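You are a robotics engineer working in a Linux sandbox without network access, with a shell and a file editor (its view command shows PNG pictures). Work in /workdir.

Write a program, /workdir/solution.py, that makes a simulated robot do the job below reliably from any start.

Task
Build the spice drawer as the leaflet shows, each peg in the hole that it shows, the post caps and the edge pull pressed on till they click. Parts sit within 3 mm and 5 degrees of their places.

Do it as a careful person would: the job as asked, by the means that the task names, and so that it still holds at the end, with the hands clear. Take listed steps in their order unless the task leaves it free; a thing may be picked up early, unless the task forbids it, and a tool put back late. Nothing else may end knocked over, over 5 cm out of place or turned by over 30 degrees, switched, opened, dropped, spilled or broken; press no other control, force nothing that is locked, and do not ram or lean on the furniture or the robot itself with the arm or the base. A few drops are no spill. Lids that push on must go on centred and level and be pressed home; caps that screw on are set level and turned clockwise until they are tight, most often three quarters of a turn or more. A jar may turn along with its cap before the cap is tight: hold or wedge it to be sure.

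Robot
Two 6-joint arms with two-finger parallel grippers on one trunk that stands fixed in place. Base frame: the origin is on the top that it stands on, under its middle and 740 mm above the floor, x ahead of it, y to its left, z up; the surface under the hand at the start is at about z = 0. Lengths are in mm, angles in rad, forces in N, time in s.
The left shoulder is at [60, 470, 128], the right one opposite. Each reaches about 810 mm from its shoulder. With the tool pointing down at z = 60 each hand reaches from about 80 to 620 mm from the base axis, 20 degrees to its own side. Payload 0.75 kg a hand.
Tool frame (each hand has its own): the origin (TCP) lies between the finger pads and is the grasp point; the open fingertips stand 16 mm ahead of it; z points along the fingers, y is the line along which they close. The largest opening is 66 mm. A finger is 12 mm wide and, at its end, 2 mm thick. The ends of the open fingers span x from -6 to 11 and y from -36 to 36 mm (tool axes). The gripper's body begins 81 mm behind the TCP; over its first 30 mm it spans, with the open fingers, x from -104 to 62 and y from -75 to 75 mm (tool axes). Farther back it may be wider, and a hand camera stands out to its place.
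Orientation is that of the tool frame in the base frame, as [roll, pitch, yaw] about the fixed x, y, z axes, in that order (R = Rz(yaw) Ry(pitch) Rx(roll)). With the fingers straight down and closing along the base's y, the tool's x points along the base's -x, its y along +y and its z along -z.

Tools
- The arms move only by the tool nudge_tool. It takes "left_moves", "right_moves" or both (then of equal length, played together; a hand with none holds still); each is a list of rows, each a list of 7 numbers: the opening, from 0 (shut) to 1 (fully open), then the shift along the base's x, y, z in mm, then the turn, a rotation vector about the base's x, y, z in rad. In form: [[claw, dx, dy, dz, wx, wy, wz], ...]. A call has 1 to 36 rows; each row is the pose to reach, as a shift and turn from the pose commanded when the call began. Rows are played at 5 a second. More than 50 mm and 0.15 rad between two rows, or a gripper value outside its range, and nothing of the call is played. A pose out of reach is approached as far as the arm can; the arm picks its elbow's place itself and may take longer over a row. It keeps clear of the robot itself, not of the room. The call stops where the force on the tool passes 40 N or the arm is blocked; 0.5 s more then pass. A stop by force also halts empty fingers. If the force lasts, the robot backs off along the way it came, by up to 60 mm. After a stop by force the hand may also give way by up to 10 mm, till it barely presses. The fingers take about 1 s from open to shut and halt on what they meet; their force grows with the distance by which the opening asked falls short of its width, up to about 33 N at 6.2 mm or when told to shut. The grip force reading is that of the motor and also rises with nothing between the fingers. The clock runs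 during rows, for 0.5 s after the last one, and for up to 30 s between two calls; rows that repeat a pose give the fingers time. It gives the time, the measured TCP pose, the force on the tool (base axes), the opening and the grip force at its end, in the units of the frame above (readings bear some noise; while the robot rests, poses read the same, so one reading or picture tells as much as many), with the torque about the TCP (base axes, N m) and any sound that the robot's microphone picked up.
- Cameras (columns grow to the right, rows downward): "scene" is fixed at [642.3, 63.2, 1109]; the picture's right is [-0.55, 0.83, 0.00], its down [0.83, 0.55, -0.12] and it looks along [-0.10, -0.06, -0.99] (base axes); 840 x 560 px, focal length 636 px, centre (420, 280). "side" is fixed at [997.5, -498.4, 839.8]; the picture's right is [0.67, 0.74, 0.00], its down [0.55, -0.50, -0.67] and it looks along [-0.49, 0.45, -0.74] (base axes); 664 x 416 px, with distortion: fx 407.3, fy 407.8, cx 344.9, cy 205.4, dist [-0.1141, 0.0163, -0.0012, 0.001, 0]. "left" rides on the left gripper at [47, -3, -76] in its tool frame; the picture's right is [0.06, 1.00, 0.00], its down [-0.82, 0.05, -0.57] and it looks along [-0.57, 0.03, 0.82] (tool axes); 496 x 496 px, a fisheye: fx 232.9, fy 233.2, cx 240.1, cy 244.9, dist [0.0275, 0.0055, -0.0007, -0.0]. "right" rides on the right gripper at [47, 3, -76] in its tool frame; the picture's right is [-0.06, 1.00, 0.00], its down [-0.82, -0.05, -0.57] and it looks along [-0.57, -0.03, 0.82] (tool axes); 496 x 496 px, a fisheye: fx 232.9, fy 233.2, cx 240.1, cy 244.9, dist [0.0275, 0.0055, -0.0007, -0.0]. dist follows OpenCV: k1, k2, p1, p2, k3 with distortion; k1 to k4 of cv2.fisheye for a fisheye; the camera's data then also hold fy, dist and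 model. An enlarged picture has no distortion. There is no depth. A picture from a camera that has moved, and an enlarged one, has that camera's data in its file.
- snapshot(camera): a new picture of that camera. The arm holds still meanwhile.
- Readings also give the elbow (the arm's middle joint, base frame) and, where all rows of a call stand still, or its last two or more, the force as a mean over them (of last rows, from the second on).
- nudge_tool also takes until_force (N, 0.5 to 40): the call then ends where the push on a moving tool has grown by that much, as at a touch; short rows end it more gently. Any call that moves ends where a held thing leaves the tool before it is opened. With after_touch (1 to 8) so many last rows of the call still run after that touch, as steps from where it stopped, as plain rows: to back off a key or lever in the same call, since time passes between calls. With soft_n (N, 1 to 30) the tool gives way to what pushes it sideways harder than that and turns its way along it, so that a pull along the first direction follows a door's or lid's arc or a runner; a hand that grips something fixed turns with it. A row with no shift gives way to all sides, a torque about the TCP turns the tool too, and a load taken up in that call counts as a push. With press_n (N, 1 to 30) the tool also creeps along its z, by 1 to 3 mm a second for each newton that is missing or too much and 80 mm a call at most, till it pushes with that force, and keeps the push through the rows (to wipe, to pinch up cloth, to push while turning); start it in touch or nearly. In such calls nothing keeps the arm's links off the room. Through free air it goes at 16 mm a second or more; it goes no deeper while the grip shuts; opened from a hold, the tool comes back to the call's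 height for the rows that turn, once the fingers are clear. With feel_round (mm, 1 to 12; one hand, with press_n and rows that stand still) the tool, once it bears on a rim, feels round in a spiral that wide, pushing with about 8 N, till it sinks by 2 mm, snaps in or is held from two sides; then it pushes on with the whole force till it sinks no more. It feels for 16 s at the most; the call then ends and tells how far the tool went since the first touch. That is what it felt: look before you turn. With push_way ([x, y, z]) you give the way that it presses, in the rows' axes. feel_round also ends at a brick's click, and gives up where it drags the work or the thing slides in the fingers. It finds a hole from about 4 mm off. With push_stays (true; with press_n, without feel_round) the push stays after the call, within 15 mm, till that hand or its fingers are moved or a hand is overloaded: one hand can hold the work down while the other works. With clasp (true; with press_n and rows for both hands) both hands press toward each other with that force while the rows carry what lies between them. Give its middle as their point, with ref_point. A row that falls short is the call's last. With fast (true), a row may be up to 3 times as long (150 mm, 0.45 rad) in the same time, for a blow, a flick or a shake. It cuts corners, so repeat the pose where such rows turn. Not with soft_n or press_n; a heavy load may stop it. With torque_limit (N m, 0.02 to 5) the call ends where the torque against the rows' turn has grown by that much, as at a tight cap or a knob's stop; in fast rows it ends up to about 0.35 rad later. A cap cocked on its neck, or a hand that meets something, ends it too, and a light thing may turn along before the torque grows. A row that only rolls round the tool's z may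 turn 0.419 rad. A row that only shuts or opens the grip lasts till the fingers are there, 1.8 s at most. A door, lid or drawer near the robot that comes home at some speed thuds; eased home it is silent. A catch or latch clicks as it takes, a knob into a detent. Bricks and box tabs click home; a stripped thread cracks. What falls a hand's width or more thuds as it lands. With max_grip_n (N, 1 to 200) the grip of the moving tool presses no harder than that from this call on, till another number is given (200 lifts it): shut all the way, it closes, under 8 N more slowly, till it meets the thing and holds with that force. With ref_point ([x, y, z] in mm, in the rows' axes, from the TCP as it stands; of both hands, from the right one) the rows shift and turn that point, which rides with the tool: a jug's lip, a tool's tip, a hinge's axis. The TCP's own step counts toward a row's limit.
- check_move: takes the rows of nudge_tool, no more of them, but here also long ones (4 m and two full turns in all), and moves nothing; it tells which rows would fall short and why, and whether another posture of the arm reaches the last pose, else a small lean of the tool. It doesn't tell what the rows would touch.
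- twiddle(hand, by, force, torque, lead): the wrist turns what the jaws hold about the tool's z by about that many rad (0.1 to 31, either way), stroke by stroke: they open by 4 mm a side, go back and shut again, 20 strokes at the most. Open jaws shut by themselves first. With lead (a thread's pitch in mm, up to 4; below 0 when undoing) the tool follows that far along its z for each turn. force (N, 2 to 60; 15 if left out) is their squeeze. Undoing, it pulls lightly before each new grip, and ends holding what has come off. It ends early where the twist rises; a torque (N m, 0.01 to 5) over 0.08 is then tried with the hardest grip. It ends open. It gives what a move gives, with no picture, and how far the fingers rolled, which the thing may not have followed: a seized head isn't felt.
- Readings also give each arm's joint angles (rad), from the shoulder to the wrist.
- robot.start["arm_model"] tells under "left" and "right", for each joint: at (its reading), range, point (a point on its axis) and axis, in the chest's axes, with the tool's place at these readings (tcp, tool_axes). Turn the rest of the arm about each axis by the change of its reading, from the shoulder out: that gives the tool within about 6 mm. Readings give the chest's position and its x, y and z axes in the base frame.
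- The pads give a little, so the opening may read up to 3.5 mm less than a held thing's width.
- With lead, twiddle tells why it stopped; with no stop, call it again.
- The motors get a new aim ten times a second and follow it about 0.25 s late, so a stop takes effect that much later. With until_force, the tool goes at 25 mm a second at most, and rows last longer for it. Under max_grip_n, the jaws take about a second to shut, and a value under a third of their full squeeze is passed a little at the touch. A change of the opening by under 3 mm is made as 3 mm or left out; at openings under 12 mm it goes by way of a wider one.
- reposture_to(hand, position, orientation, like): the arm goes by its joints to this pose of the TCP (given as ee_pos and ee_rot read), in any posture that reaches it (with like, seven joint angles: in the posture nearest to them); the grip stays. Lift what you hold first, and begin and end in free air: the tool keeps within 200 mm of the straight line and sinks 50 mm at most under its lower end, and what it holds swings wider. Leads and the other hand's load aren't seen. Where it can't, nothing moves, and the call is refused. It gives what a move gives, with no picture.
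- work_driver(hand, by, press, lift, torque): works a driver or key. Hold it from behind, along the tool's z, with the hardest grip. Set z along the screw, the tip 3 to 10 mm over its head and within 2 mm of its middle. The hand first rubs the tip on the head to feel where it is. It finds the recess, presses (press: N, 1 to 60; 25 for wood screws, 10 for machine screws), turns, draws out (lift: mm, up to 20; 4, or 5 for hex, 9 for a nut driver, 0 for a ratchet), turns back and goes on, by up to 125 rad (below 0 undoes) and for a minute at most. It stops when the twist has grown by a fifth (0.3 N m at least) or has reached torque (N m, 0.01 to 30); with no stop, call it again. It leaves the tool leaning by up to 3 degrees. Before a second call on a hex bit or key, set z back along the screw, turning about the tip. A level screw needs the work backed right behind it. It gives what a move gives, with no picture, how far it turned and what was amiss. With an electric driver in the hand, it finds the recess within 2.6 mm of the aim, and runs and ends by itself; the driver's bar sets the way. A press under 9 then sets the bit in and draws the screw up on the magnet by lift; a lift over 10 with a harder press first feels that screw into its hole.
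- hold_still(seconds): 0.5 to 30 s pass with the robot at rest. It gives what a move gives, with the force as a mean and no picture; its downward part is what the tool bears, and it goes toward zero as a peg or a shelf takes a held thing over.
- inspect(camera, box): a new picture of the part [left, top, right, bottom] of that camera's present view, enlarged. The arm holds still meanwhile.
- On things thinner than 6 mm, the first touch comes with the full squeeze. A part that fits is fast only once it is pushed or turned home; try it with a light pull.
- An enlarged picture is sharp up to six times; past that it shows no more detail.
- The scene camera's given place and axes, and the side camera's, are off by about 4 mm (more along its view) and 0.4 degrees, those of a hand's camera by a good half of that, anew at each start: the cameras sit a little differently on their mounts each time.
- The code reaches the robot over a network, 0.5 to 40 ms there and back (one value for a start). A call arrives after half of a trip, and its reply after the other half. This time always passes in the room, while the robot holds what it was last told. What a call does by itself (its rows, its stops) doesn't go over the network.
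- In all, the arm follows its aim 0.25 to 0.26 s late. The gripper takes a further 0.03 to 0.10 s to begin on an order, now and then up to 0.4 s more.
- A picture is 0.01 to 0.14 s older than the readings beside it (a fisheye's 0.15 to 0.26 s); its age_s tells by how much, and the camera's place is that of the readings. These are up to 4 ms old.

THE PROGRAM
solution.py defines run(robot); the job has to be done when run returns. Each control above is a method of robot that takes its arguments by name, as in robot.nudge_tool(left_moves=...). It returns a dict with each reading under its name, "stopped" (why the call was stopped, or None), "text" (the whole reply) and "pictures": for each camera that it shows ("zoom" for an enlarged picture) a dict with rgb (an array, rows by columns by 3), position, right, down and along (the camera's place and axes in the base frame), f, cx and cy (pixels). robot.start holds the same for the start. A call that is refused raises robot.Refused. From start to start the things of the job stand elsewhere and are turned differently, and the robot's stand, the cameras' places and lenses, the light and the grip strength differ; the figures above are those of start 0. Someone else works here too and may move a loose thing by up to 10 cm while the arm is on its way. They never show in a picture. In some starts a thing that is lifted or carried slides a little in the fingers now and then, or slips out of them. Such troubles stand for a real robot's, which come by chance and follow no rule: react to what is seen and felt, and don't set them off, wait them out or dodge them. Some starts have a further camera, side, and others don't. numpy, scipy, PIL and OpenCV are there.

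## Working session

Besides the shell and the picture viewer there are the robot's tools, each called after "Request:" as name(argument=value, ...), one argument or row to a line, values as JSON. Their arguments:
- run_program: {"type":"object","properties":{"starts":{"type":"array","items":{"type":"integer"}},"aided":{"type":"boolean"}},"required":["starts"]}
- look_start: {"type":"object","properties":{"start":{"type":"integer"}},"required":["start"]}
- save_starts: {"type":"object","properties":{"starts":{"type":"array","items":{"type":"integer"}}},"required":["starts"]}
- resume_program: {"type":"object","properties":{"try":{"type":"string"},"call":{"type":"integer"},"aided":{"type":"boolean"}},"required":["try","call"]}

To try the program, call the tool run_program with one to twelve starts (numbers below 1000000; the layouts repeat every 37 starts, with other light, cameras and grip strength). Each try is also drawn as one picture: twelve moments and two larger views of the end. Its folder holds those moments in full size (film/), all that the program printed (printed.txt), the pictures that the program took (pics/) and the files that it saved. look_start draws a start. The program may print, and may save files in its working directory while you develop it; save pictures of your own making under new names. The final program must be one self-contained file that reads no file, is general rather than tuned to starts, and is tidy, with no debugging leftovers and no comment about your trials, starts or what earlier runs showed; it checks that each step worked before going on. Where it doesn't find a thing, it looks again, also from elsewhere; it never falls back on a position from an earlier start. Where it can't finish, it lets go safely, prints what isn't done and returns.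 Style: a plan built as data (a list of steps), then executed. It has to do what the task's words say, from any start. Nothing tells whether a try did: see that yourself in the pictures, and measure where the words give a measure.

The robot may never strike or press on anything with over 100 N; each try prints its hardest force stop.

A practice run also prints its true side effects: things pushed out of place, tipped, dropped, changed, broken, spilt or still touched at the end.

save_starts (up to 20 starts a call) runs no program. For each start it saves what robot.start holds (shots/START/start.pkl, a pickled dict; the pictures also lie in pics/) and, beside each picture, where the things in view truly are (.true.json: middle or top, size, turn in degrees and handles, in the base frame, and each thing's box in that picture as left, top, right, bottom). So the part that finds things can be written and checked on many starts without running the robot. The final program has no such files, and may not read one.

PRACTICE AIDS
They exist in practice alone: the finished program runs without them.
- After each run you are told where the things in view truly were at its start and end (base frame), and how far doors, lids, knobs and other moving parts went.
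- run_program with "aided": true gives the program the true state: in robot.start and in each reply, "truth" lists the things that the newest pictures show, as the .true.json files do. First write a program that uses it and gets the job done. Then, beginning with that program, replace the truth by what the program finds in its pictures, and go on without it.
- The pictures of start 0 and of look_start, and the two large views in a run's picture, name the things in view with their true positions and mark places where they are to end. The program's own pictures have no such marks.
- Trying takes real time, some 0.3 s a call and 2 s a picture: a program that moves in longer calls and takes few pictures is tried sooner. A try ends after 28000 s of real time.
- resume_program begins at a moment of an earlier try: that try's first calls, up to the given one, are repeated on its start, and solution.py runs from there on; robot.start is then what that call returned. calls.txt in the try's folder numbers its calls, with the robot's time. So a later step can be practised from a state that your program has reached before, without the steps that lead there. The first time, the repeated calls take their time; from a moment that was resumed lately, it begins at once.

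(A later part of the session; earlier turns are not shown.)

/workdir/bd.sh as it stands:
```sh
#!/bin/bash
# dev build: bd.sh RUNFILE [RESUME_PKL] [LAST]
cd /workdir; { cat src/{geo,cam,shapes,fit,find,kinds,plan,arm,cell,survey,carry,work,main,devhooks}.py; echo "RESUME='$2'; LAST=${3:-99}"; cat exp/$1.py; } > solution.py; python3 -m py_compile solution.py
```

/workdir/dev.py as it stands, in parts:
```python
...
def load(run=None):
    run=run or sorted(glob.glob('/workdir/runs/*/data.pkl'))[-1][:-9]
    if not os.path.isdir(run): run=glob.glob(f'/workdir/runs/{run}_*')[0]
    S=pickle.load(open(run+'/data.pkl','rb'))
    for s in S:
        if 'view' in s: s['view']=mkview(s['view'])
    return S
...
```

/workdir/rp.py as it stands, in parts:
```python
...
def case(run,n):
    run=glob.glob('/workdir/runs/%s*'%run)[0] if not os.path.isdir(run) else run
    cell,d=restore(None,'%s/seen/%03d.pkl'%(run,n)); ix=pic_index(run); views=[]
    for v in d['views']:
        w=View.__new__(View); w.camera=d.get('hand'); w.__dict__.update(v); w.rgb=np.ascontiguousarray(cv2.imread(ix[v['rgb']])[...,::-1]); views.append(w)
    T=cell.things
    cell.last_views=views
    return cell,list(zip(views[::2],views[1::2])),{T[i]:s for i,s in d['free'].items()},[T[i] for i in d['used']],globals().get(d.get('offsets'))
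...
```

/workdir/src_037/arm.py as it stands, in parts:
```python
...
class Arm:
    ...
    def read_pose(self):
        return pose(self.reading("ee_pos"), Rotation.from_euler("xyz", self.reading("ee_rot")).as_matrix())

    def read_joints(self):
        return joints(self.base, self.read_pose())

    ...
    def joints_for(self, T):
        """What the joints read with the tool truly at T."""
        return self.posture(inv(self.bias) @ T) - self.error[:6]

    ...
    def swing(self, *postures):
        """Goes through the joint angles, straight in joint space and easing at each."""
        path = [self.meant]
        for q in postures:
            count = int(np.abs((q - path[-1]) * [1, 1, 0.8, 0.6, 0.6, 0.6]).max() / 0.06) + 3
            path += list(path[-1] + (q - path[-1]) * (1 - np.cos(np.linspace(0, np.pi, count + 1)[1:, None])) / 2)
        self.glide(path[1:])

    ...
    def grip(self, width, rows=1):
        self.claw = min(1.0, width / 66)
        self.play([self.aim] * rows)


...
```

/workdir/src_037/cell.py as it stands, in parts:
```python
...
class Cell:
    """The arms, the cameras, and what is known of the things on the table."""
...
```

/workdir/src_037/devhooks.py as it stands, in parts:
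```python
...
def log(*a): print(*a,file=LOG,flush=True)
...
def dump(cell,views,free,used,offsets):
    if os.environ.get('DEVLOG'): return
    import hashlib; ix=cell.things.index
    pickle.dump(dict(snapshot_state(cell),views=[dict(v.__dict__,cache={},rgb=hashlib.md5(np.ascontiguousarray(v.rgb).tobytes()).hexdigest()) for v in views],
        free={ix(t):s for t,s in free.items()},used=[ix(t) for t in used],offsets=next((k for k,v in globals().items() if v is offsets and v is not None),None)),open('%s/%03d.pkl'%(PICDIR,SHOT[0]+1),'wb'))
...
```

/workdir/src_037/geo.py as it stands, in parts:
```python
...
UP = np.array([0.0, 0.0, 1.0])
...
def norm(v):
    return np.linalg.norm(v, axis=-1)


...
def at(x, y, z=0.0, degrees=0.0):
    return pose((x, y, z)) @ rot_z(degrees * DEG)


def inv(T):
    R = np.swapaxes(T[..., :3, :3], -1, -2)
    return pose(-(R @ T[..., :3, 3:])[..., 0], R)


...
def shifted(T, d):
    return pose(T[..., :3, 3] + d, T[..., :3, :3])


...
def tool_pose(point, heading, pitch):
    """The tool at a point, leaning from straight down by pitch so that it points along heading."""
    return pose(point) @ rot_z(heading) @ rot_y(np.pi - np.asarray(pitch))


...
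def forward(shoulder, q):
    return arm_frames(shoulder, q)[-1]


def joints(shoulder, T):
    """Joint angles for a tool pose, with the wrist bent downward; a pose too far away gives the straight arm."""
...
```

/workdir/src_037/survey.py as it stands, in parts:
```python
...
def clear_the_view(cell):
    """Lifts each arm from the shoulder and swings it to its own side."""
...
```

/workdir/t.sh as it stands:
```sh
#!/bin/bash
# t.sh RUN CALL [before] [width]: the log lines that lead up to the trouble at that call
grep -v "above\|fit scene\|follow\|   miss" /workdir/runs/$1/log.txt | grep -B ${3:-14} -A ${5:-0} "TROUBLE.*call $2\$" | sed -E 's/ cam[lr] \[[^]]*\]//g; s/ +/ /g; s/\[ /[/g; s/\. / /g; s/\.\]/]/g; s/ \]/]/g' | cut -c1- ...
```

View /workdir/v/a.jpg

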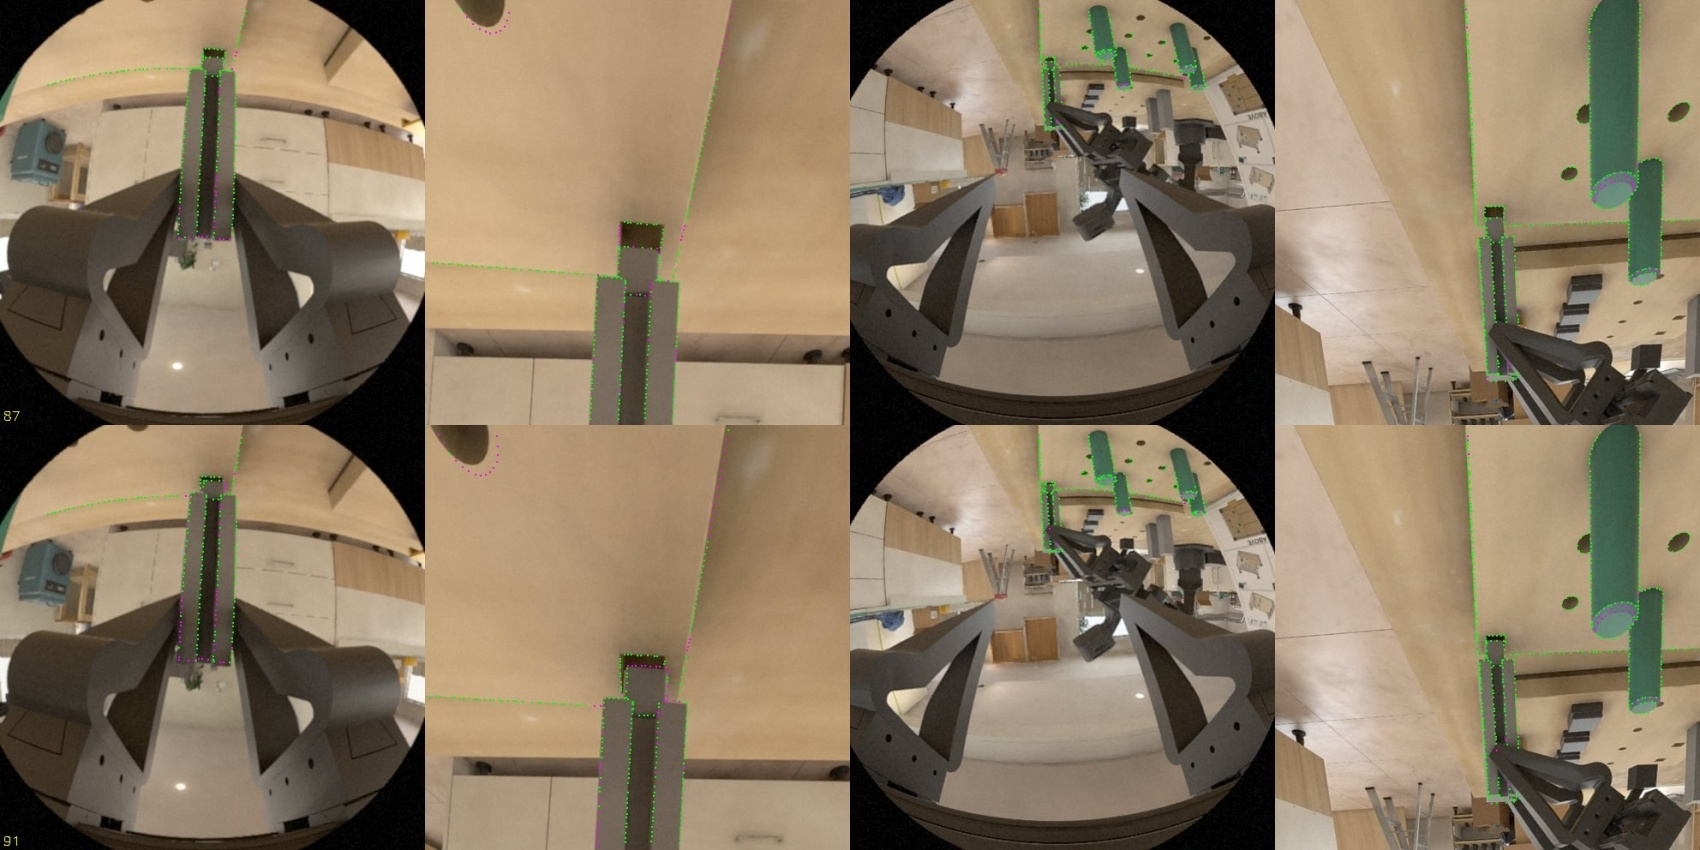

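```bash
cd /workdir; cat > pk.py <<'EOF'
import re,glob,sys
for f in sorted(glob.glob('runs/%s*/log.txt'%sys.argv[1])):
    s=open(f).read(); out=[]
    for m in re.finditer(r'^STEP (\d+) .*?(?=^STEP|\Z)',s,re.S|re.M):
        t=m.group(0); out.append('%d'%t.count('   felt')+('*' if 'TROUBLE' in t else ''))
    print(f[5:16],' '.join(out))
EOF
./py pk.py 038; ./t.sh 038_start55 609 25 200; ./t.sh 038_start61 1067 22 200 8
```

```text
038_start53 1 1 1 1 1 1 2 1 0 2 3 22* 2 12* 8 6 0* 0 0 0*
038_start54 1 1 1 2 1 1 5* 1 0 2 8 14 3 7* 29* 4 0 0 0* 0 0*
038_start55 1 1 1 1 2 1 1 1 0 4 8* 7 13 14* 7 12*
038_start56 
038_start57 3 1 1 2 1 3 1 1 0* 2 5 8 3 8 6 4 0 0* 0 0 0*
038_start58 4* 2 1 0*
038_start59 2 1 1 1 1 1 1 1 0 5 2 0*
038_start60 2 2 1 1 1 1 2 1 0 2 2 7* 6* 43* 9 4 0* 0 0 0 0*
038_start61 2 1 1 2 1 1 1 1 0 2 3 24* 3 0*
038_start62 1 1 1 2 1 44* 1 1 0 4* 3 22* 2 5 5 6 0* 0 0* 0*
038_start63 1 1 1 1 1 1 1 1 0 2 2 12 0*
038_start64 1 1 2 2 3 1 1 1 0 2 2 14* 2 27*
 look [0.6 0.2 77.1] tilt [-0.5 -1.3 -0.9] F [-3 -3.7 -0.8] call 561
 lined [-1.7 0.8 84.3] tilt [0.2 -3.2 -0.1] F [-1.9 -2.7 -2] call 564
 #131 hand r l drawer 0.91/351 ribbed 0.85/1139 [-0 0 0.7 0.2 -0 0.1] err[2.4 -0.4 0.3]
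 look [-1.3 0.8 84] tilt [-0.1 -3.1 0.1] F [-1.9 -2.7 -2] call 568
 lined [-2 1 84.5] tilt [0.5 -2.8 0.2] F [-2 -2.3 -1.4] call 570
 lined [-3.5 -1.4 81.6] tilt [-0.5 -2.6 -0.2] F [-2.7 -3.1 -2.1] call 572
 lined [-2.9 0.1 82.8] tilt [-0.1 -2.9 0.2] F [-2.7 -2.2 -1.6] call 574
 felt [-4.1 -0.7 77.3] tilt [-0.2 -1.6 -0.2] F [-1.1 -1.3 -1.3] call 575
 #132 hand r l drawer 0.92/363 ribbed 0.86/1121 [-0 0 -0.1 0 0 0.1] err[2 -0.3 0.4]
 look [-4.3 -0.4 77.6] tilt [-0.2 -1.8 -0.1] F [-1.1 -1.3 -1.3] call 579
 felt [-3.4 -0.8 74.7] tilt [-0.3 -1.4 -0.3] F [-1.4 -2.1 -1.7] call 580
 #133 hand r l drawer 0.92/363 ribbed 0.85/1108 [-0.2 0 -0 -0 0 0] err[2.2 -0.9 0.4]
 look [-3.3 -1.1 74.7] tilt [-0.5 -1.3 -0.4] F [-1.4 -2.1 -1.7] call 584
 lower [0.7 0.7 52.5] tilt [0.3 -0.1 -0.2] F [0.3 0.6 0.2] call 586
 lower [1.2 0.5 31.2] tilt [0 -0 -0.4] F [-0.3 1 -0.6] call 587
 lower [1.4 -0 12.2] tilt [0.3 -0.1 -0.2] F [-0.6 -0.1 1.5] call 588
 lower [1.6 0.1 -0.1] tilt [0.3 -0.2 -0.4] F [-0.9 0.2 -0.1] call 589
 #134 hand r l drawer 0.92/280 ribbed 0.86/977 [1 -0 1 0 -0.1 -0] err[2.3 -0.4 1.3]
 look [0.3 0.2 1.3] tilt [0.4 0 -0.1] F [-0.5 0.6 5.7] call 594
 #135 hand r l drawer 0.91/323 ribbed 0.78/1087 [-0 -0.2 1.3 0.1 0 -0.1] err[2 -0.3 1.3]
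 seat ribbed side panel 0.78/1087 [-0 -0.2 1.3 0.1 0 -0.1]
== checkpoint 10 call 603 robot time 911.0 real 1337 cpu 197
STEP 10 the plain side panel at (0, 128) on the drawer bottom
 route 2.9 [525.2 -338.2 9] [('r', array([-28.2, 0 , 54.2]), 'h-0 p0.79 r1'), ('l', array([15 , -0 , 55.2]), 'h180 p0.52 r1')]
 #138 hand r drawer 0.44/245 plain 0.92/365 [-0 -0.3 0.1 0 -0 -0.1] err[1.7 -1.2 0.1]
TROUBLE things aren't where they were call 609
 lined [2.9 -0.6 82.1] tilt [0.1 2.4 0.3] F [-1.6 -2.7 -1.8] call 1025
 #222 hand r l drawer 0.77/424 back 0.78/858 [1.3 0.1 -0.6 -0.4 0.5 0.3] err[7.4 3.4 -0.7]
 look [2.9 -0.6 81.5] tilt [-0.3 2.4 0.4] F [-1.6 -2.7 -1.8] call 1029
 felt [4.9 -1 75.3] tilt [-0.3 0.9 0.2] F [-1.1 -2.6 -2.1] call 1030
 #223 hand r l drawer 0.75/429 back 0.76/848 [0.8 -0 -0.1 -0.1 0.3 -0.1] err[8.6 3.5 -0.8]
 look [4.7 -0.5 75.6] tilt [-0.5 1.1 0] F [-1.1 -2.6 -2.1] call 1034
 lower [0.3 -0.1 52.3] tilt [0.2 -0.1 -0.1] F [-0.2 -0.8 0.8] call 1036
 lower [0.6 -0.3 32.2] tilt [0.2 0 -0.3] F [0.3 0.5 -0.1] call 1037
 lower [0.3 0.1 12.4] tilt [0.2 0.1 0] F [0.5 -0.6 1] call 1038
 lower [0.8 0.2 0.8] tilt [0.2 -0.1 -0] F [-0.5 -0.4 1.3] call 1039
 #224 hand r l drawer 0.74/405 back 0.73/398 [0 -0.2 0.6 -1 -0.2 -0.4] err[6.5 1.5 -0.1]
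 look [1.6 -2.1 0.6] tilt [-0.6 -0.3 -0.3] F [2 -0.9 3.2] call 1044
 #225 hand r l drawer 0.72/494 back 0.86/638 [0.1 -0.4 -0.1 -0 -0 0] err[7.5 3.6 -0.1]
 seat back panel 0.86/638 [0.1 -0.4 -0.1 -0 -0 0]
== checkpoint 13 call 1053 robot time 1575.1 real 2427 cpu 330
STEP 13 the long divider at (-2, 0) on the drawer bottom
 route 5.4 [580.3 -381.7 9] [('r', array([-3 , 0 , 39.2]), 'h0 p0.52 r1'), ('l', array([63.7, 0 , 51.8]), 'h180 p0.65 r0')]
 #228 hand r drawer 0.85/69 long 0.77/679 [0.3 -0.5 0 -0.3 0 0.1] err[6.3 3.5 0]
 ribs long divider [51.5 25.6]
 #229 hand r drawer 0.90/49 long 0.78/736 [0.1 0.2 0.1 -0.1 0 -0.1] err[6.1 3.7 0.1]
 closed r 5.1 off [-0.6 -0.6 -0.5 0.2 -0.1 0.2] F 29.4
 ! 1067 nudge_tool ["right joints allow a turn about the tool's z of: [1.396, -4.712]", 'heard: thud', 'stopped in row 8 (right hand): the held thing left the tool; the commanded pose is now the measu
TROUBLE the right arm met something call 1067
 ribs long divider [-0 4.2]
 stance [-10.6 2 -0 -0 -0 0.4] 5.6 room 9.9 as is 6.4
 pinch left 0.3 [-16.6 148 -10] [0 -4.8 -8.8]
 pinch right 0.4 [11.6 -148 -10] [0 3.9 -9.2]
 #241 hand l drawer 0.92/3
 #242 hand r drawer 0.70/23
 tips [array([-16.9, 144 , -12.4]), array([12.5, -144.1, -11.3])] [array([-3.8, 6 , 0.1]), array([-3.7, -5.3, -0.4])] [array([0., 0., 0]), array([0., 0., 0])]
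 tips [array([-15.4, 143.9, -13.1]), array([14.5, -144.3, -11.4])] [array([0.5, 9.1, 1]), array([-3.8, -7.4, 0.9])] [array([0., 0., 0]), array([0., 0., 0])]
```

```bash
cd /workdir; ls runs/038_start61 runs/038_start61/film; python3 - <<'EOF'
import cv2,glob,numpy as np
ims=[]
for s in (61,58,59,57,55,53):
    f=sorted(glob.glob(f'runs/038_start{s}/pics/*_scene.png'))[-1]
    im=cv2.imread(f); cv2.putText(im,str(s),(5,25),0,.9,(0,0,255),2); ims.append(im)
M=np.vstack([np.hstack(ims[i:i+2]) for i in (0,2,4)])
cv2.imwrite('v/a.jpg',M,[1,88])
EOF
```

```text
runs/038_start61:
calls.txt
cp_00.pkl
cp_01.pkl
cp_02.pkl
cp_03.pkl
cp_04.pkl
cp_05.pkl
cp_06.pkl
cp_07.pkl
cp_08.pkl
cp_09.pkl
cp_10.pkl
cp_11.pkl
cp_12.pkl
cp_13.pkl
film
film.png
log.txt
misses.pkl
pics
printed.txt
seen
solution.py

runs/038_start61/film:
00_0s.png
01_26s.png
02_108s.png
03_182s.png
04_371s.png
05_578s.png
06_798s.png
07_931s.png
08_1292s.png
09_1598s.png
10_1937s.png
11_2050s.png
```

View /workdir/v/a.jpg

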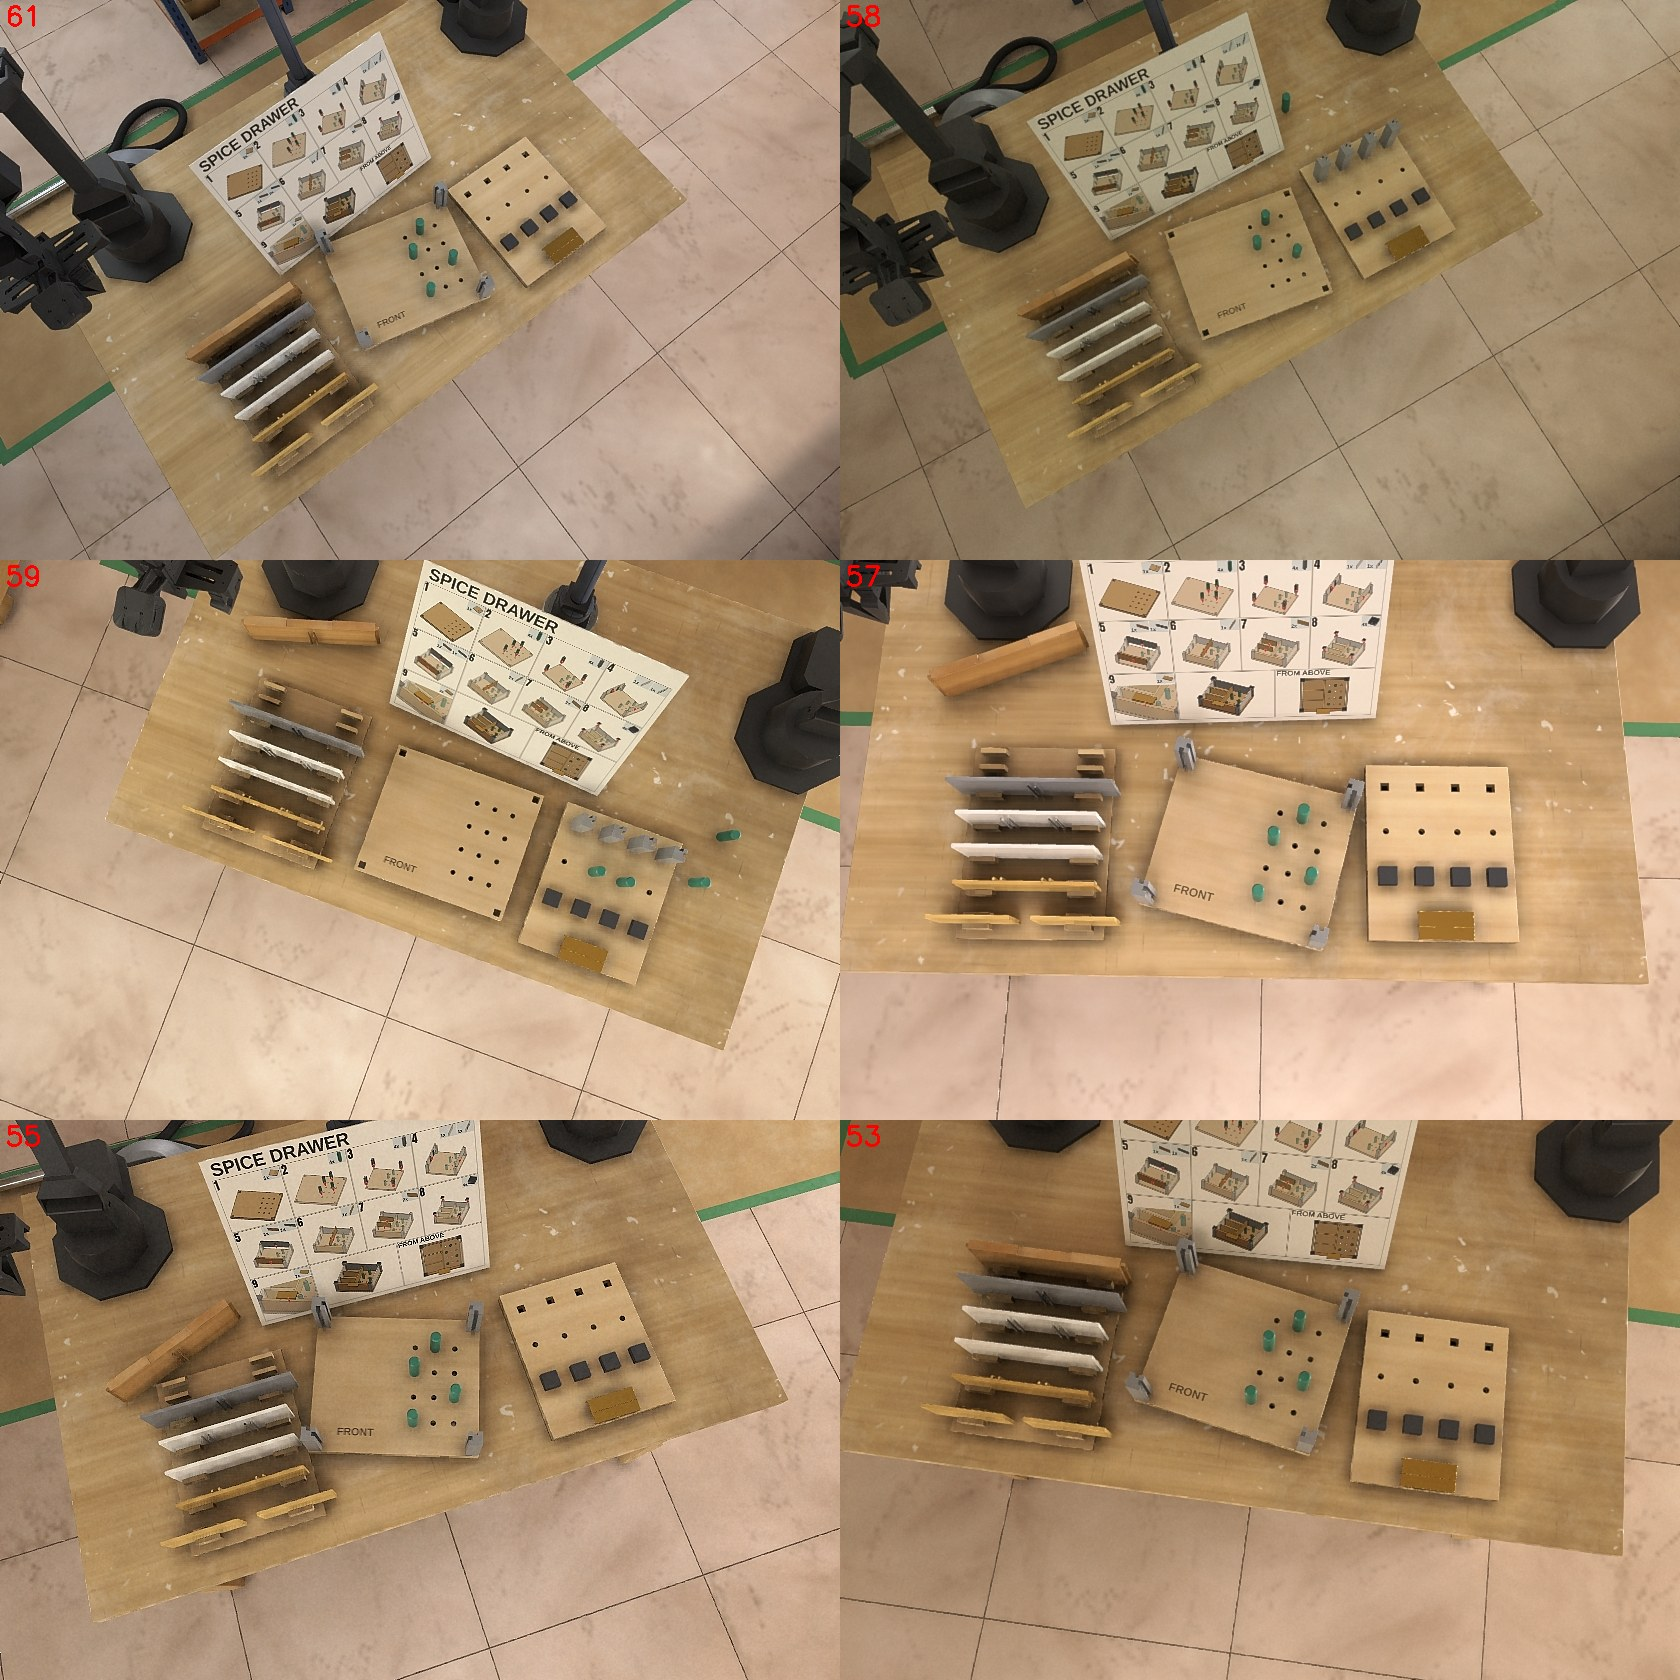

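```bash
cd /workdir; python3 - <<'EOF'
import cv2,glob,numpy as np
ims=[]
for s in (61,53,62,54,57,55):
    f=sorted(glob.glob(f'runs/038_start{s}/film/*.png'))[-1]
    im=cv2.imread(f); print(im.shape); cv2.putText(im,str(s),(5,25),0,.9,(0,0,255),2); ims.append(cv2.resize(im,(840,560)))
M=np.vstack([np.hstack(ims[i:i+2]) for i in (0,2,4)])
cv2.imwrite('v/a.jpg',M,[1,88])
EOF
grep -l "ROBOT_FRAME\|check_move" exp/* | head; grep -n "ROBOT_FRAME" -r src_027 | head -3
```

```text
(400, 640, 3)
(400, 640, 3)
(400, 640, 3)
(400, 640, 3)
(400, 640, 3)
(400, 640, 3)
exp/e1.py
exp/e9.py
src_027/cell.py:6:ROBOT_FRAME = Blocks.of([box(-80, 90, -70, 70, 0, 1200), box(-80, 170, -330, 330, 0, 90)]
src_027/cell.py:50:        return Blocks.joined([TABLE, ROBOT_FRAME] + [t.kind.shape.blocks.at(t.T, t.kind.margin) for t in standing])
```

View /workdir/v/a.jpg

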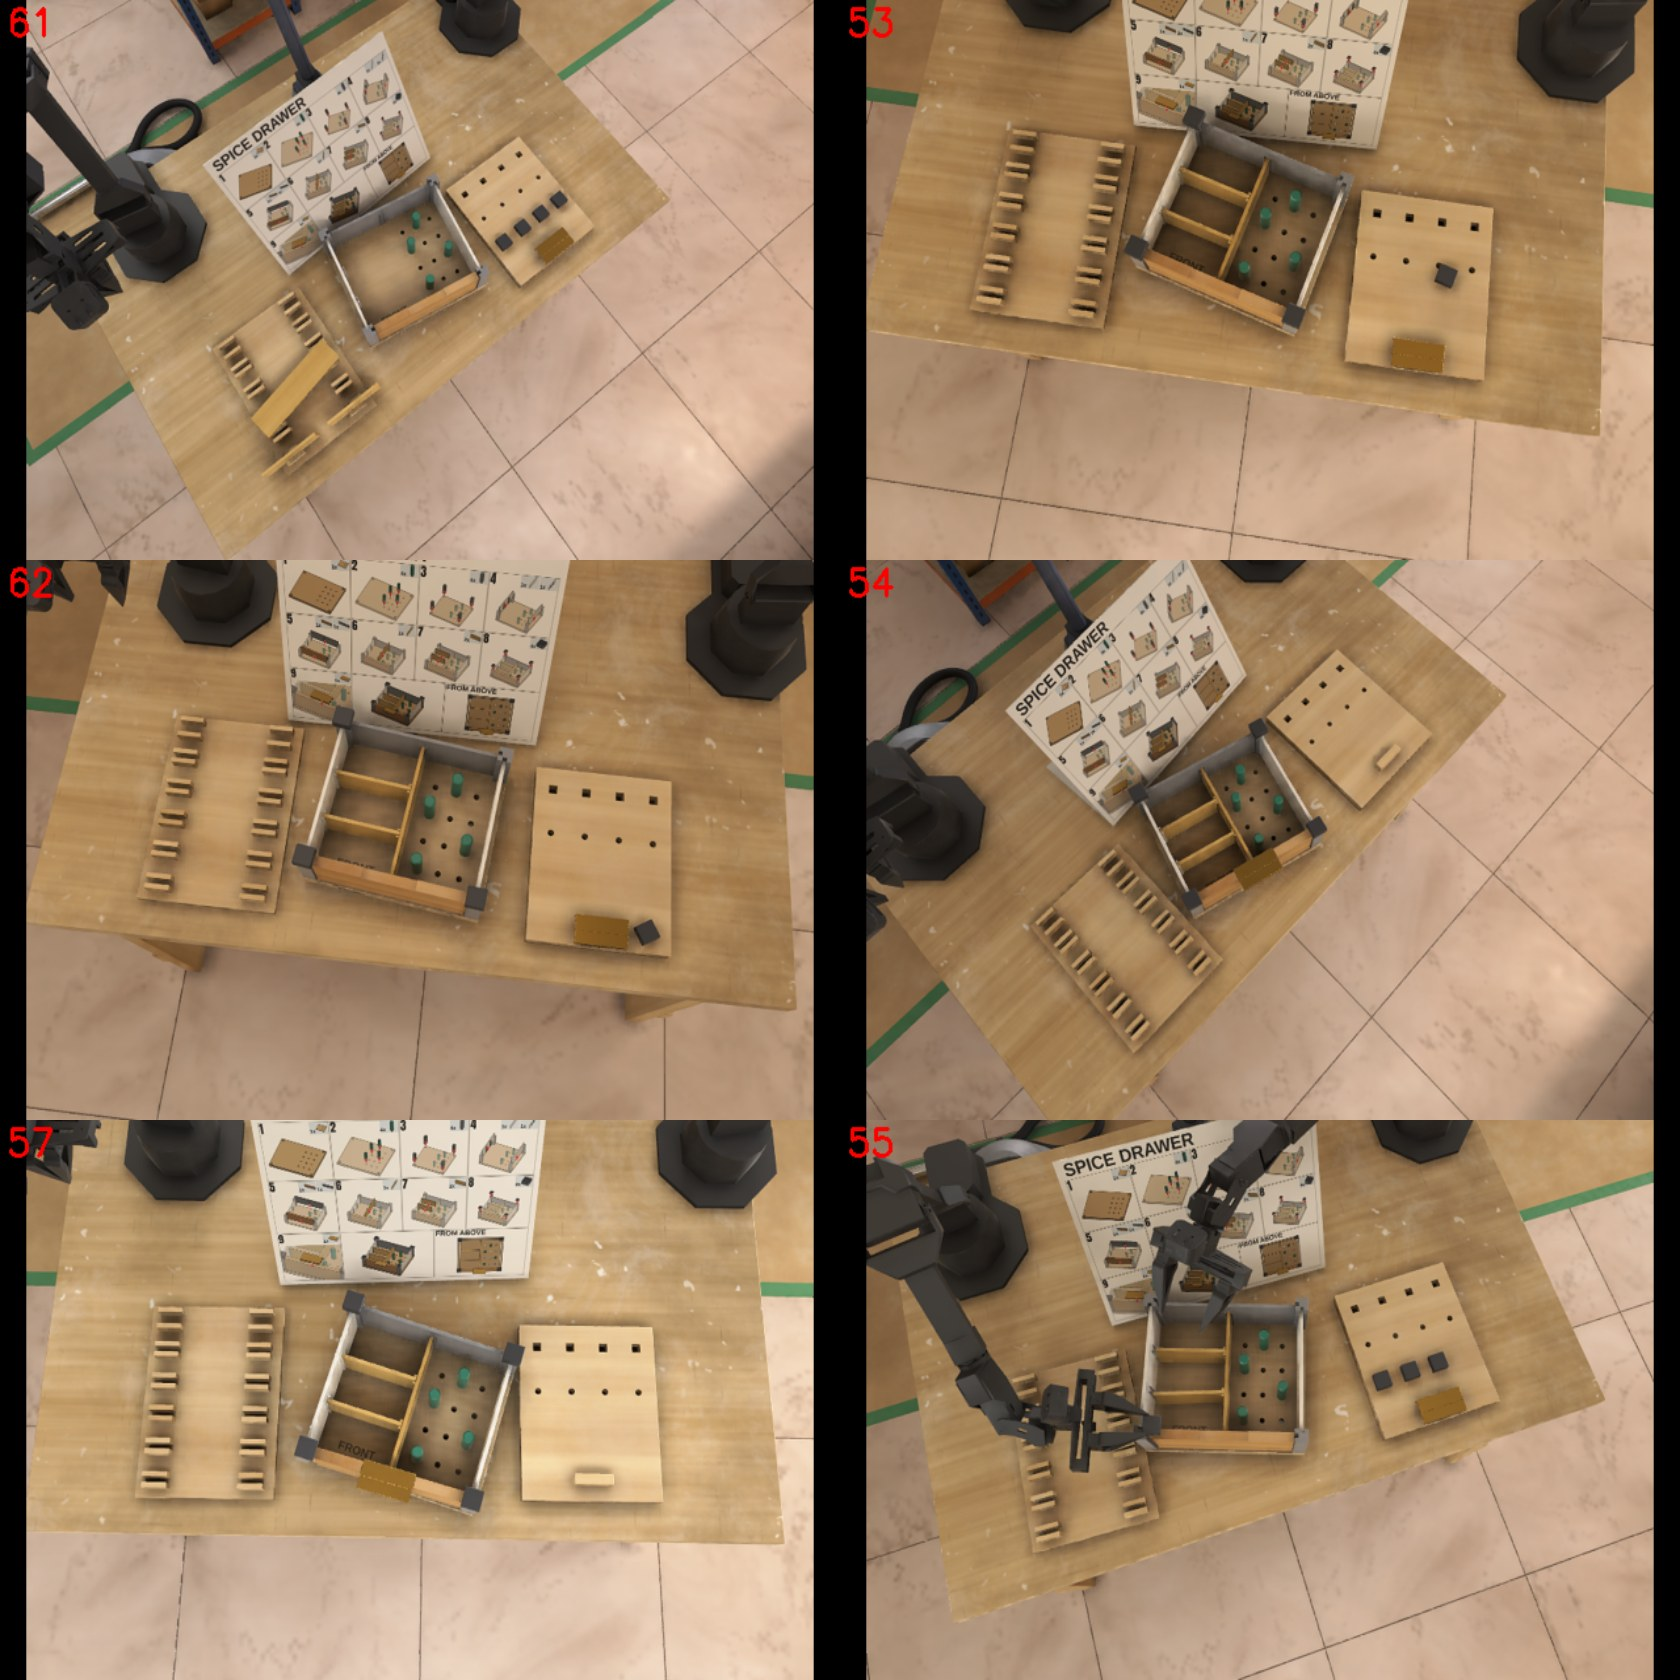

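```bash
cd /workdir; cat runs/038_start56/log.txt | tail -22 | cut -c1-200; ls runs/038_start56/pics | tail -30 | grep png | tr '\n' ' '; cat exp/e9.py | head -40; sed -n '/TROUBLE the fingers didn.t close on the cap/,+16p' runs/038_start53/log.txt | cut -c1-260; sed -n '/TROUBLE the fingers didn.t close on the cap/,+16p' runs/038_start62/log.txt | grep "fit scene" | cut -c1-260
```

```text
  follow drawer bottom 0.83 [-0.  0. -0.  0. -0. -0.] from home [-0.1 -0.  -0.   0.  -0.  -0. ]
mount [-0.6 -0.6  0.1  0.   0.   0. ] 0.929019502341721
  #32 cal drawer 0.86/221 camr [ 7.7  8.4  5.4 -1.5 -1.3 -0.2]
  cal 0.86 [ 7.7  8.4  5.4 -1.5 -1.3 -0.2] [ 0.6  0.4 -0.2  0.  -0.1 -0.1]
  #33 cal drawer 0.88/187 camr [-2.4 -2.2 -0.8  0.3  0.1  0.3]
  cal 0.83 [-2.4 -2.2 -0.8  0.3  0.1  0.3] [-0.9 -0.1  0.3  0.1  0.1  0.1]
  #34 cal drawer 0.89/155 camr [-0.1  0.7  0.3  0.2  0.4  0.4]
  cal 0.86 [-0.1  0.7  0.3  0.2  0.4  0.4] [-0.5  0.7  0.8  0.3  0.1  0.2]
  #35 cal drawer 0.87/207 camr [ 0.5 -1.8  0.1 -0.5  0.2 -0.2]
  cal 0.83 [ 0.5 -1.8  0.1 -0.5  0.2 -0.2] [-0.2 -1.3  0.3 -0.4  0.2 -0.1]
  #36 fit scene 0.83/798 [505.8 -55.   22.    0.   -0.   -3.7]
  follow drawer bottom 0.83 [ 0. -0. -0.  0. -0.  0.] from home [-0. -0. -0.  0. -0. -0.]
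Traceback (most recent call last):
  File "solution.py", line 2578, in run
    cell=Cell(robot); holes=take_stock(cell); first=0; checkpoint(cell,'00',holes=holes,next=0)
                            ~~~~~~~~~~^^^^^^
  File "solution.py", line 2430, in take_stock
    return seek(cell, LEAFLET_KIND, read_leaflet)
  File "solution.py", line 1625, in seek
    raise Trouble(f"the {kind.name} wasn't found")
<run_path>.Trouble: the leaflet wasn't found

091_zoom.png 092_left.png 093_zoom.png 097_scene.png 098_zoom.png 099_right.png 100_zoom.png 102_scene.png 103_zoom.png 104_right.png 105_zoom.png 107_scene.png 108_zoom.png 109_right.png 110_zoom.png def extra(text): return [l[:400] for l in text.split('\n') if not l.startswith(('left_','right_','time','chest','Picture','picture'))]
def run(robot):
    w=W0(robot); l,r=w.A['left'],w.A['right']
    try:
        w.calibrate(l); w.park(l); w.calibrate(r)
        l.grip(28); r.grip(40)
        r.go(shifted(r.tool,[0,0,40]),tool_pose((480,-60,170),np.pi/2,.8)); l.go(tool_pose((480,120,190),-np.pi/2,.8),tool_pose((480,40,170),-np.pi/2,.8))
        rows=[[40/66,0,4*i,0,0,0,0] for i in range(1,36)]
        log(robot.check_move(right_moves=rows)['text'])
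        for y in (-20,-10,-2,4,8,12):
            r.go(tool_pose((480,y,170),np.pi/2,.8),speed=5); w.st(r,'y%d'%y); log(extra(r.sound),l.tool[:3,3])
        w.zoom([(480,30,170)],'z'); w.snap(r,'r'); w.snap(l,'l')
        r.go(tool_pose((480,-80,190),np.pi/2,.8)); w.park(r); w.park(l)
        B=w.board.T; l.grip(0)
        p=apply(B,(-30,60,0)); l.go(tool_pose(p+[0,0,100],-.9,.5),tool_pose(p+[0,0,30],-.9,.5)); l.go(tool_pose(p+[0,0,8],-.9,.5),speed=6,free=False); w.st(l,'press')
        C=forward('left',l.aim)
        for k in range(8):
            l.play([joints('left',shifted(C,[-4*(k+1),-12*(k+1),0]),l.aim)]*2); w.st(l,'drag')
        l.go(shifted(l.tool,[0,0,60])); w.park(l)
    finally: dump()
TROUBLE the fingers didn't close on the cap call 1437
  #279 fit scene 0.75/2601 [464.7 -70.7  22.   -0.    0.  -10.4]
  follow drawer bottom 0.75 [ 0. -0.  0. -0.  0.  0.] from home [-17.3 -14.4   0.   -0.    0.   -9.5]
  #280 fit scene 0.76/1705 [ 514.4 -389.8    9.    -0.     0.    -0.2]
  follow rack 0.76 [ 0.   0.1  0.  -0.   0.   0. ] 
  #281 fit scene 0.65/1516 [503.5 220.1  19.   -0.   -0.   -0.3]
  follow tray 0.65 [ 0.  -0.1 -0.  -0.  -0.  -0. ] 
  #282 above back 0.77/296 [-0.1 -0.5  0.  -0.2 -0.  -0. ] err[-7.4 -4.4 -0. ] ribbed 0.75/226 [ 0.6 -0.6 -0.  -0.1  0.   0.2] err[-6.5 -3.7 -0. ] plain 0.72/216 [-0.1  0.1 -0.   0.2 -0.   0.2] err[-7.1 -3.8 -0. ] long 0.94/246 [ 0.1 -0.1 -0.   0.2  0.   0.1] 
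  #283 above cap 0.61/270 [ 0.  0.  0. -0.  0.  0.] cap 0.63/271 [ 0.1  0.  -0.  -0.   0.   0. ] cap 0.00/220 [ 0. -0. -0. -0. -0.  0.] cap 0.78/260 [ 0.  0. -0. -0.  0. -0.] edge 0.75/691 [ 0.   0.   0.  -0.   0.  -0.2]
  #284 fit scene 0.24/151 [493.2 255.7  33.3  80.7  44.7  46.3]
  #285 fit scene 0.30/143 [483.6 258.2  33.3  54.  -89.9 -90.6]
  #286 fit scene 0.67/163 [490.2 256.9  27.1   1.4   0.2  74.6]
  #287 fit scene 0.70/162 [ 490.4  257.5   23.  -142.7 -108.2   -0.3]
  #288 fit scene 0.46/185 [490.8 255.5  27.1  -0.6  -0.1  -0.8]
  #289 fit scene 0.74/2601 [464.7 -70.7  22.   -0.    0.  -10.4]
  follow drawer bottom 0.74 [-0.  0.  0. -0.  0. -0.] from home [-17.3 -14.4   0.   -0.    0.   -9.5]
  #290 fit scene 0.70/1413 [503.4 220.1  19.   -0.   -0.   -0.3]
  #361 fit scene 0.70/2732 [444.9 -78.   22.   -0.   -0.   -7.5]
  #362 fit scene 0.75/1717 [ 476.9 -379.7    9.     0.    -0.    -0.1]
  #363 fit scene 0.69/1567 [466.5 231.1  19.    0.   -0.   -0.5]
  #366 fit scene 0.29/164 [ 573.1  301.8   33.2   42.7 -101.6  -99.6]
  #367 fit scene 0.37/164 [578.6 292.1  33.2  84.7  31.9  31.4]
  #368 fit scene 0.78/173 [ 573.4  301.    23.  -173.3  -46.2    2.2]
  #369 fit scene 0.48/183 [572.  299.3  27.1   0.2  -0.   42. ]
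  #370 fit scene 0.70/2732 [444.9 -77.9  22.   -0.   -0.   -7.5]
  #371 fit scene 0.74/1450 [466.4 231.1  19.    0.   -0.   -0.5]
```

```bash
cd /workdir; grep -n "fit scene" runs/038_start56/log.txt | head -5 | cut -c1-200; ls runs/038_start56/pics | grep png | tr '\n' ' ' | cut -c1-1200; python3 - <<'EOF'
import cv2,glob,numpy as np
fs=sorted(glob.glob('runs/038_start56/pics/*_scene.png'))
z=sorted(glob.glob('runs/038_start56/pics/*_zoom.png'))
a=cv2.imread(fs[-1]); b=cv2.imread('runs/038_start56/pics/108_zoom.png')
c=cv2.imread('runs/038_start56/seen/001.jpg'); d=cv2.imread('runs/038_start56/seen/002.jpg')
cv2.imwrite('v/a.jpg',np.vstack([np.hstack([a,b]),np.hstack([c,d])]))
EOF
```

```text
3:  #1 fit scene 0.44/378 [304.3 -98.6   0.   -0.2 -30.2  -0.9]
4:  #2 fit scene 0.22/465 [ 326.9 -126.4   -0.    -2.5  -29.3   -9.5]
5:  #3 fit scene 0.43/379 [304.4 -98.7   0.   -0.2 -30.2  -0.9]
6:  #4 fit scene 0.22/463 [ 326.9 -125.9    0.    -2.4  -29.3   -9.3]
9:  #7 fit scene 0.70/2103 [ 532.5 -381.6    9.     0.    -0.     0.1]
000_left.png 000_right.png 000_scene.png 000_side.png 007_scene.png 008_zoom.png 009_scene.png 010_zoom.png 011_zoom.png 014_scene.png 015_zoom.png 016_zoom.png 017_left.png 018_zoom.png 020_zoom.png 023_scene.png 024_zoom.png 025_zoom.png 026_zoom.png 027_scene.png 028_zoom.png 029_zoom.png 030_zoom.png 031_scene.png 032_zoom.png 033_zoom.png 034_zoom.png 035_zoom.png 036_zoom.png 037_zoom.png 038_zoom.png 039_scene.png 040_zoom.png 041_zoom.png 042_zoom.png 043_zoom.png 044_scene.png 045_zoom.png 046_zoom.png 047_zoom.png 050_left.png 051_left.png 053_left.png 056_left.png 058_left.png 061_zoom.png 063_right.png 064_right.png 067_right.png 070_right.png 072_right.png 075_zoom.png 076_scene.png 077_zoom.png 080_scene.png 081_zoom.png 082_left.png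 083_zoom.png 085_scene.png 086_zoom.png 087_left.png 088_zoom.png 090_scene.png 091_zoom.png 092_left.png 093_zoom.png 097_scene.png 098_zoom.png 099_right.png 100_zoom.png 102_scene.png 103_zoom.png 104_right.png 105_zoom.png 107_scene.png 108_zoom.png 109_right.png 110_zoom.png 
```

View /workdir/v/a.jpg

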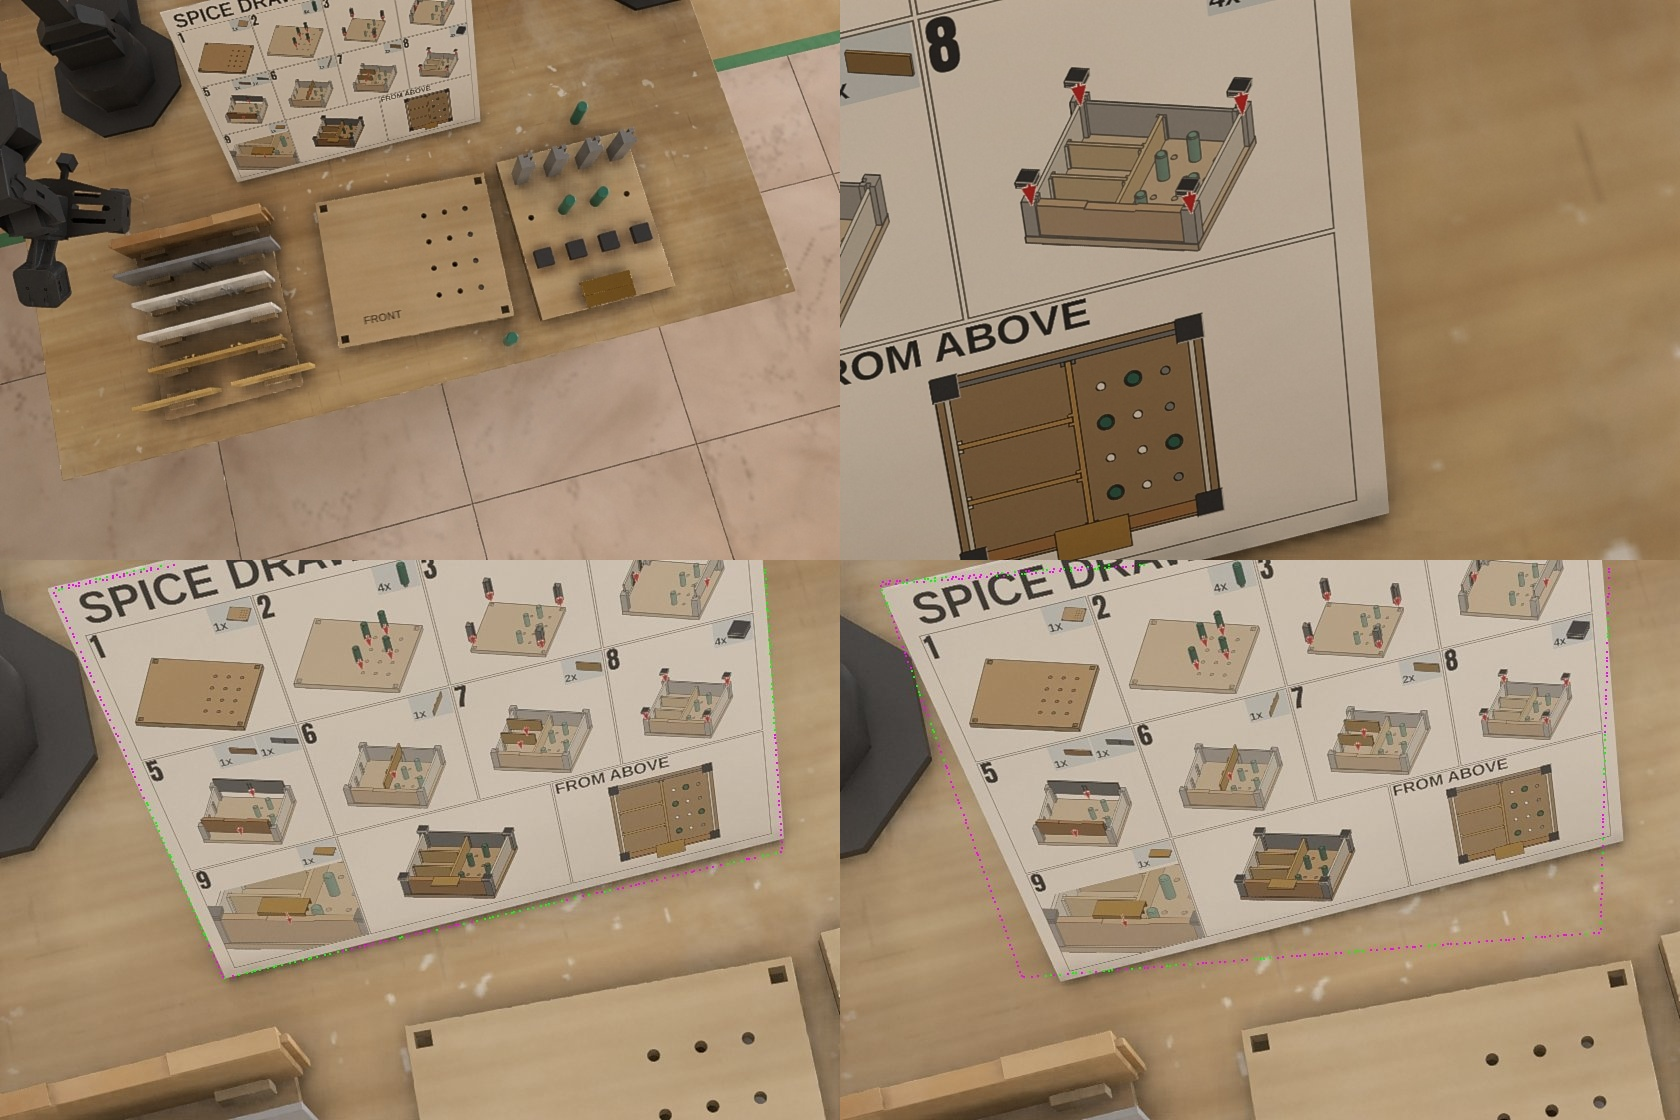

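```bash
cd /workdir; cat > exp/probe.py <<'EOF'
def extra(text): return [l[:500] for l in text.split('\n') if l.strip() and not l.startswith(('left_','right_','time','chest','Picture','picture'))]
def run(robot):
    cell=Cell(robot); clear_the_view(cell); l,r=cell.arms
    log([k for k in cell.link.now])
    def ask(arm,*Ts):
        rows=arm.rows([joints(arm.base,T) for T in Ts])
        try: rep=robot.check_move(**{arm.hand+'_moves':rows}); return extra(rep['text']),{k:v for k,v in rep.items() if k not in('text','pictures') and not k.startswith(('left','right','chest'))}
        except robot.Refused as e: return str(e)
    l.grip(30); r.grip(30)
    for x,y in [(175,171),(140,171),(100,171),(60,200),(140,100),(100,300),(175,350),(200,470),(170,470),(60,330)]:
        T=tool_pose((x,y,25),-.8,0.1)
        log(x,y,joints(l.base,T),ask(l,shifted(T,UP*150),T))
    pickle.dump(0,open('x.pkl','wb'))
    P=np.load('/workdir/exp/probe.npy') if os.path.exists('/workdir/exp/probe.npy') else PROBE
    for T in np.array(P):
        log(T[:3,3],joints(r.base,T),ask(r,T@at(0,0,-80),T))
    T=shifted(np.array(P[0]),UP*0)
    r.swing(joints(r.base,shifted(T,UP*130)))
    for dz in (100,70,50,40):
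        aim=joints(r.base,shifted(T,UP*dz)); rep=robot.nudge_tool(right_moves=r.rows([aim])); r.aim=aim; cell.link.now.update(rep)
        log(dz,r.read_pose()[:3,3]-T[:3,3],rep['stopped'],extra(rep['text']))
EOF
cat > /tmp/p.py <<'EOF'
from rp import *
cell,pairs,free,used,off=case('038_start59',150)
part=list(free)[0]; arm=cell.arms[1]
G,w,c=part.kind.grips
i=np.argmin(norm(G[:,:3,3]-[20.3,0,65.3])+np.abs(np.arccos(-G[:,2,2])-.65)+10*(G[:,2,0]>0)+10*(G[:,0,2]<0))
T=inv(arm.bias)@part.T@G[i]; q=arm.joints_for(part.T@G[i]); R=forward(arm.base,q)
print(part.T, G[i], q, R, arm.read_joints())
out=[R]+[shifted(R,(dx,0,0)) for dx in (10,20,30,50,80)]
open('/workdir/exp/probe.py','a').write('\nPROBE=%r\n'%np.array(out).round(4).tolist())
EOF
./py /tmp/p.py || (cp /tmp/p.py p_tmp.py; ./py p_tmp.py); ./bd.sh probe
```

```text
[[   0.3    1.     0.   202.5]
 [  -1.     0.3   -0.  -428.5]
 [  -0.    -0.     1.     1.1]
 [   0.     0.     0.     1. ]] [[-0.8  0.   0.6 20.3]
 [ 0.   1.   0.   0. ]
 [-0.6  0.  -0.8 65.3]
 [ 0.   0.   0.   1. ]] [ 0.9 -0.3  2.7 -0.6  1.3  2.5] [[  -0.3    0.9    0.2  204.3]
 [   0.8    0.3   -0.6 -444.8]
 [  -0.6    0.    -0.8   64.2]
 [   0.     0.     0.     1. ]] [ 1.  -0.4  2.6 -0.5  1.4  2.5]
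```

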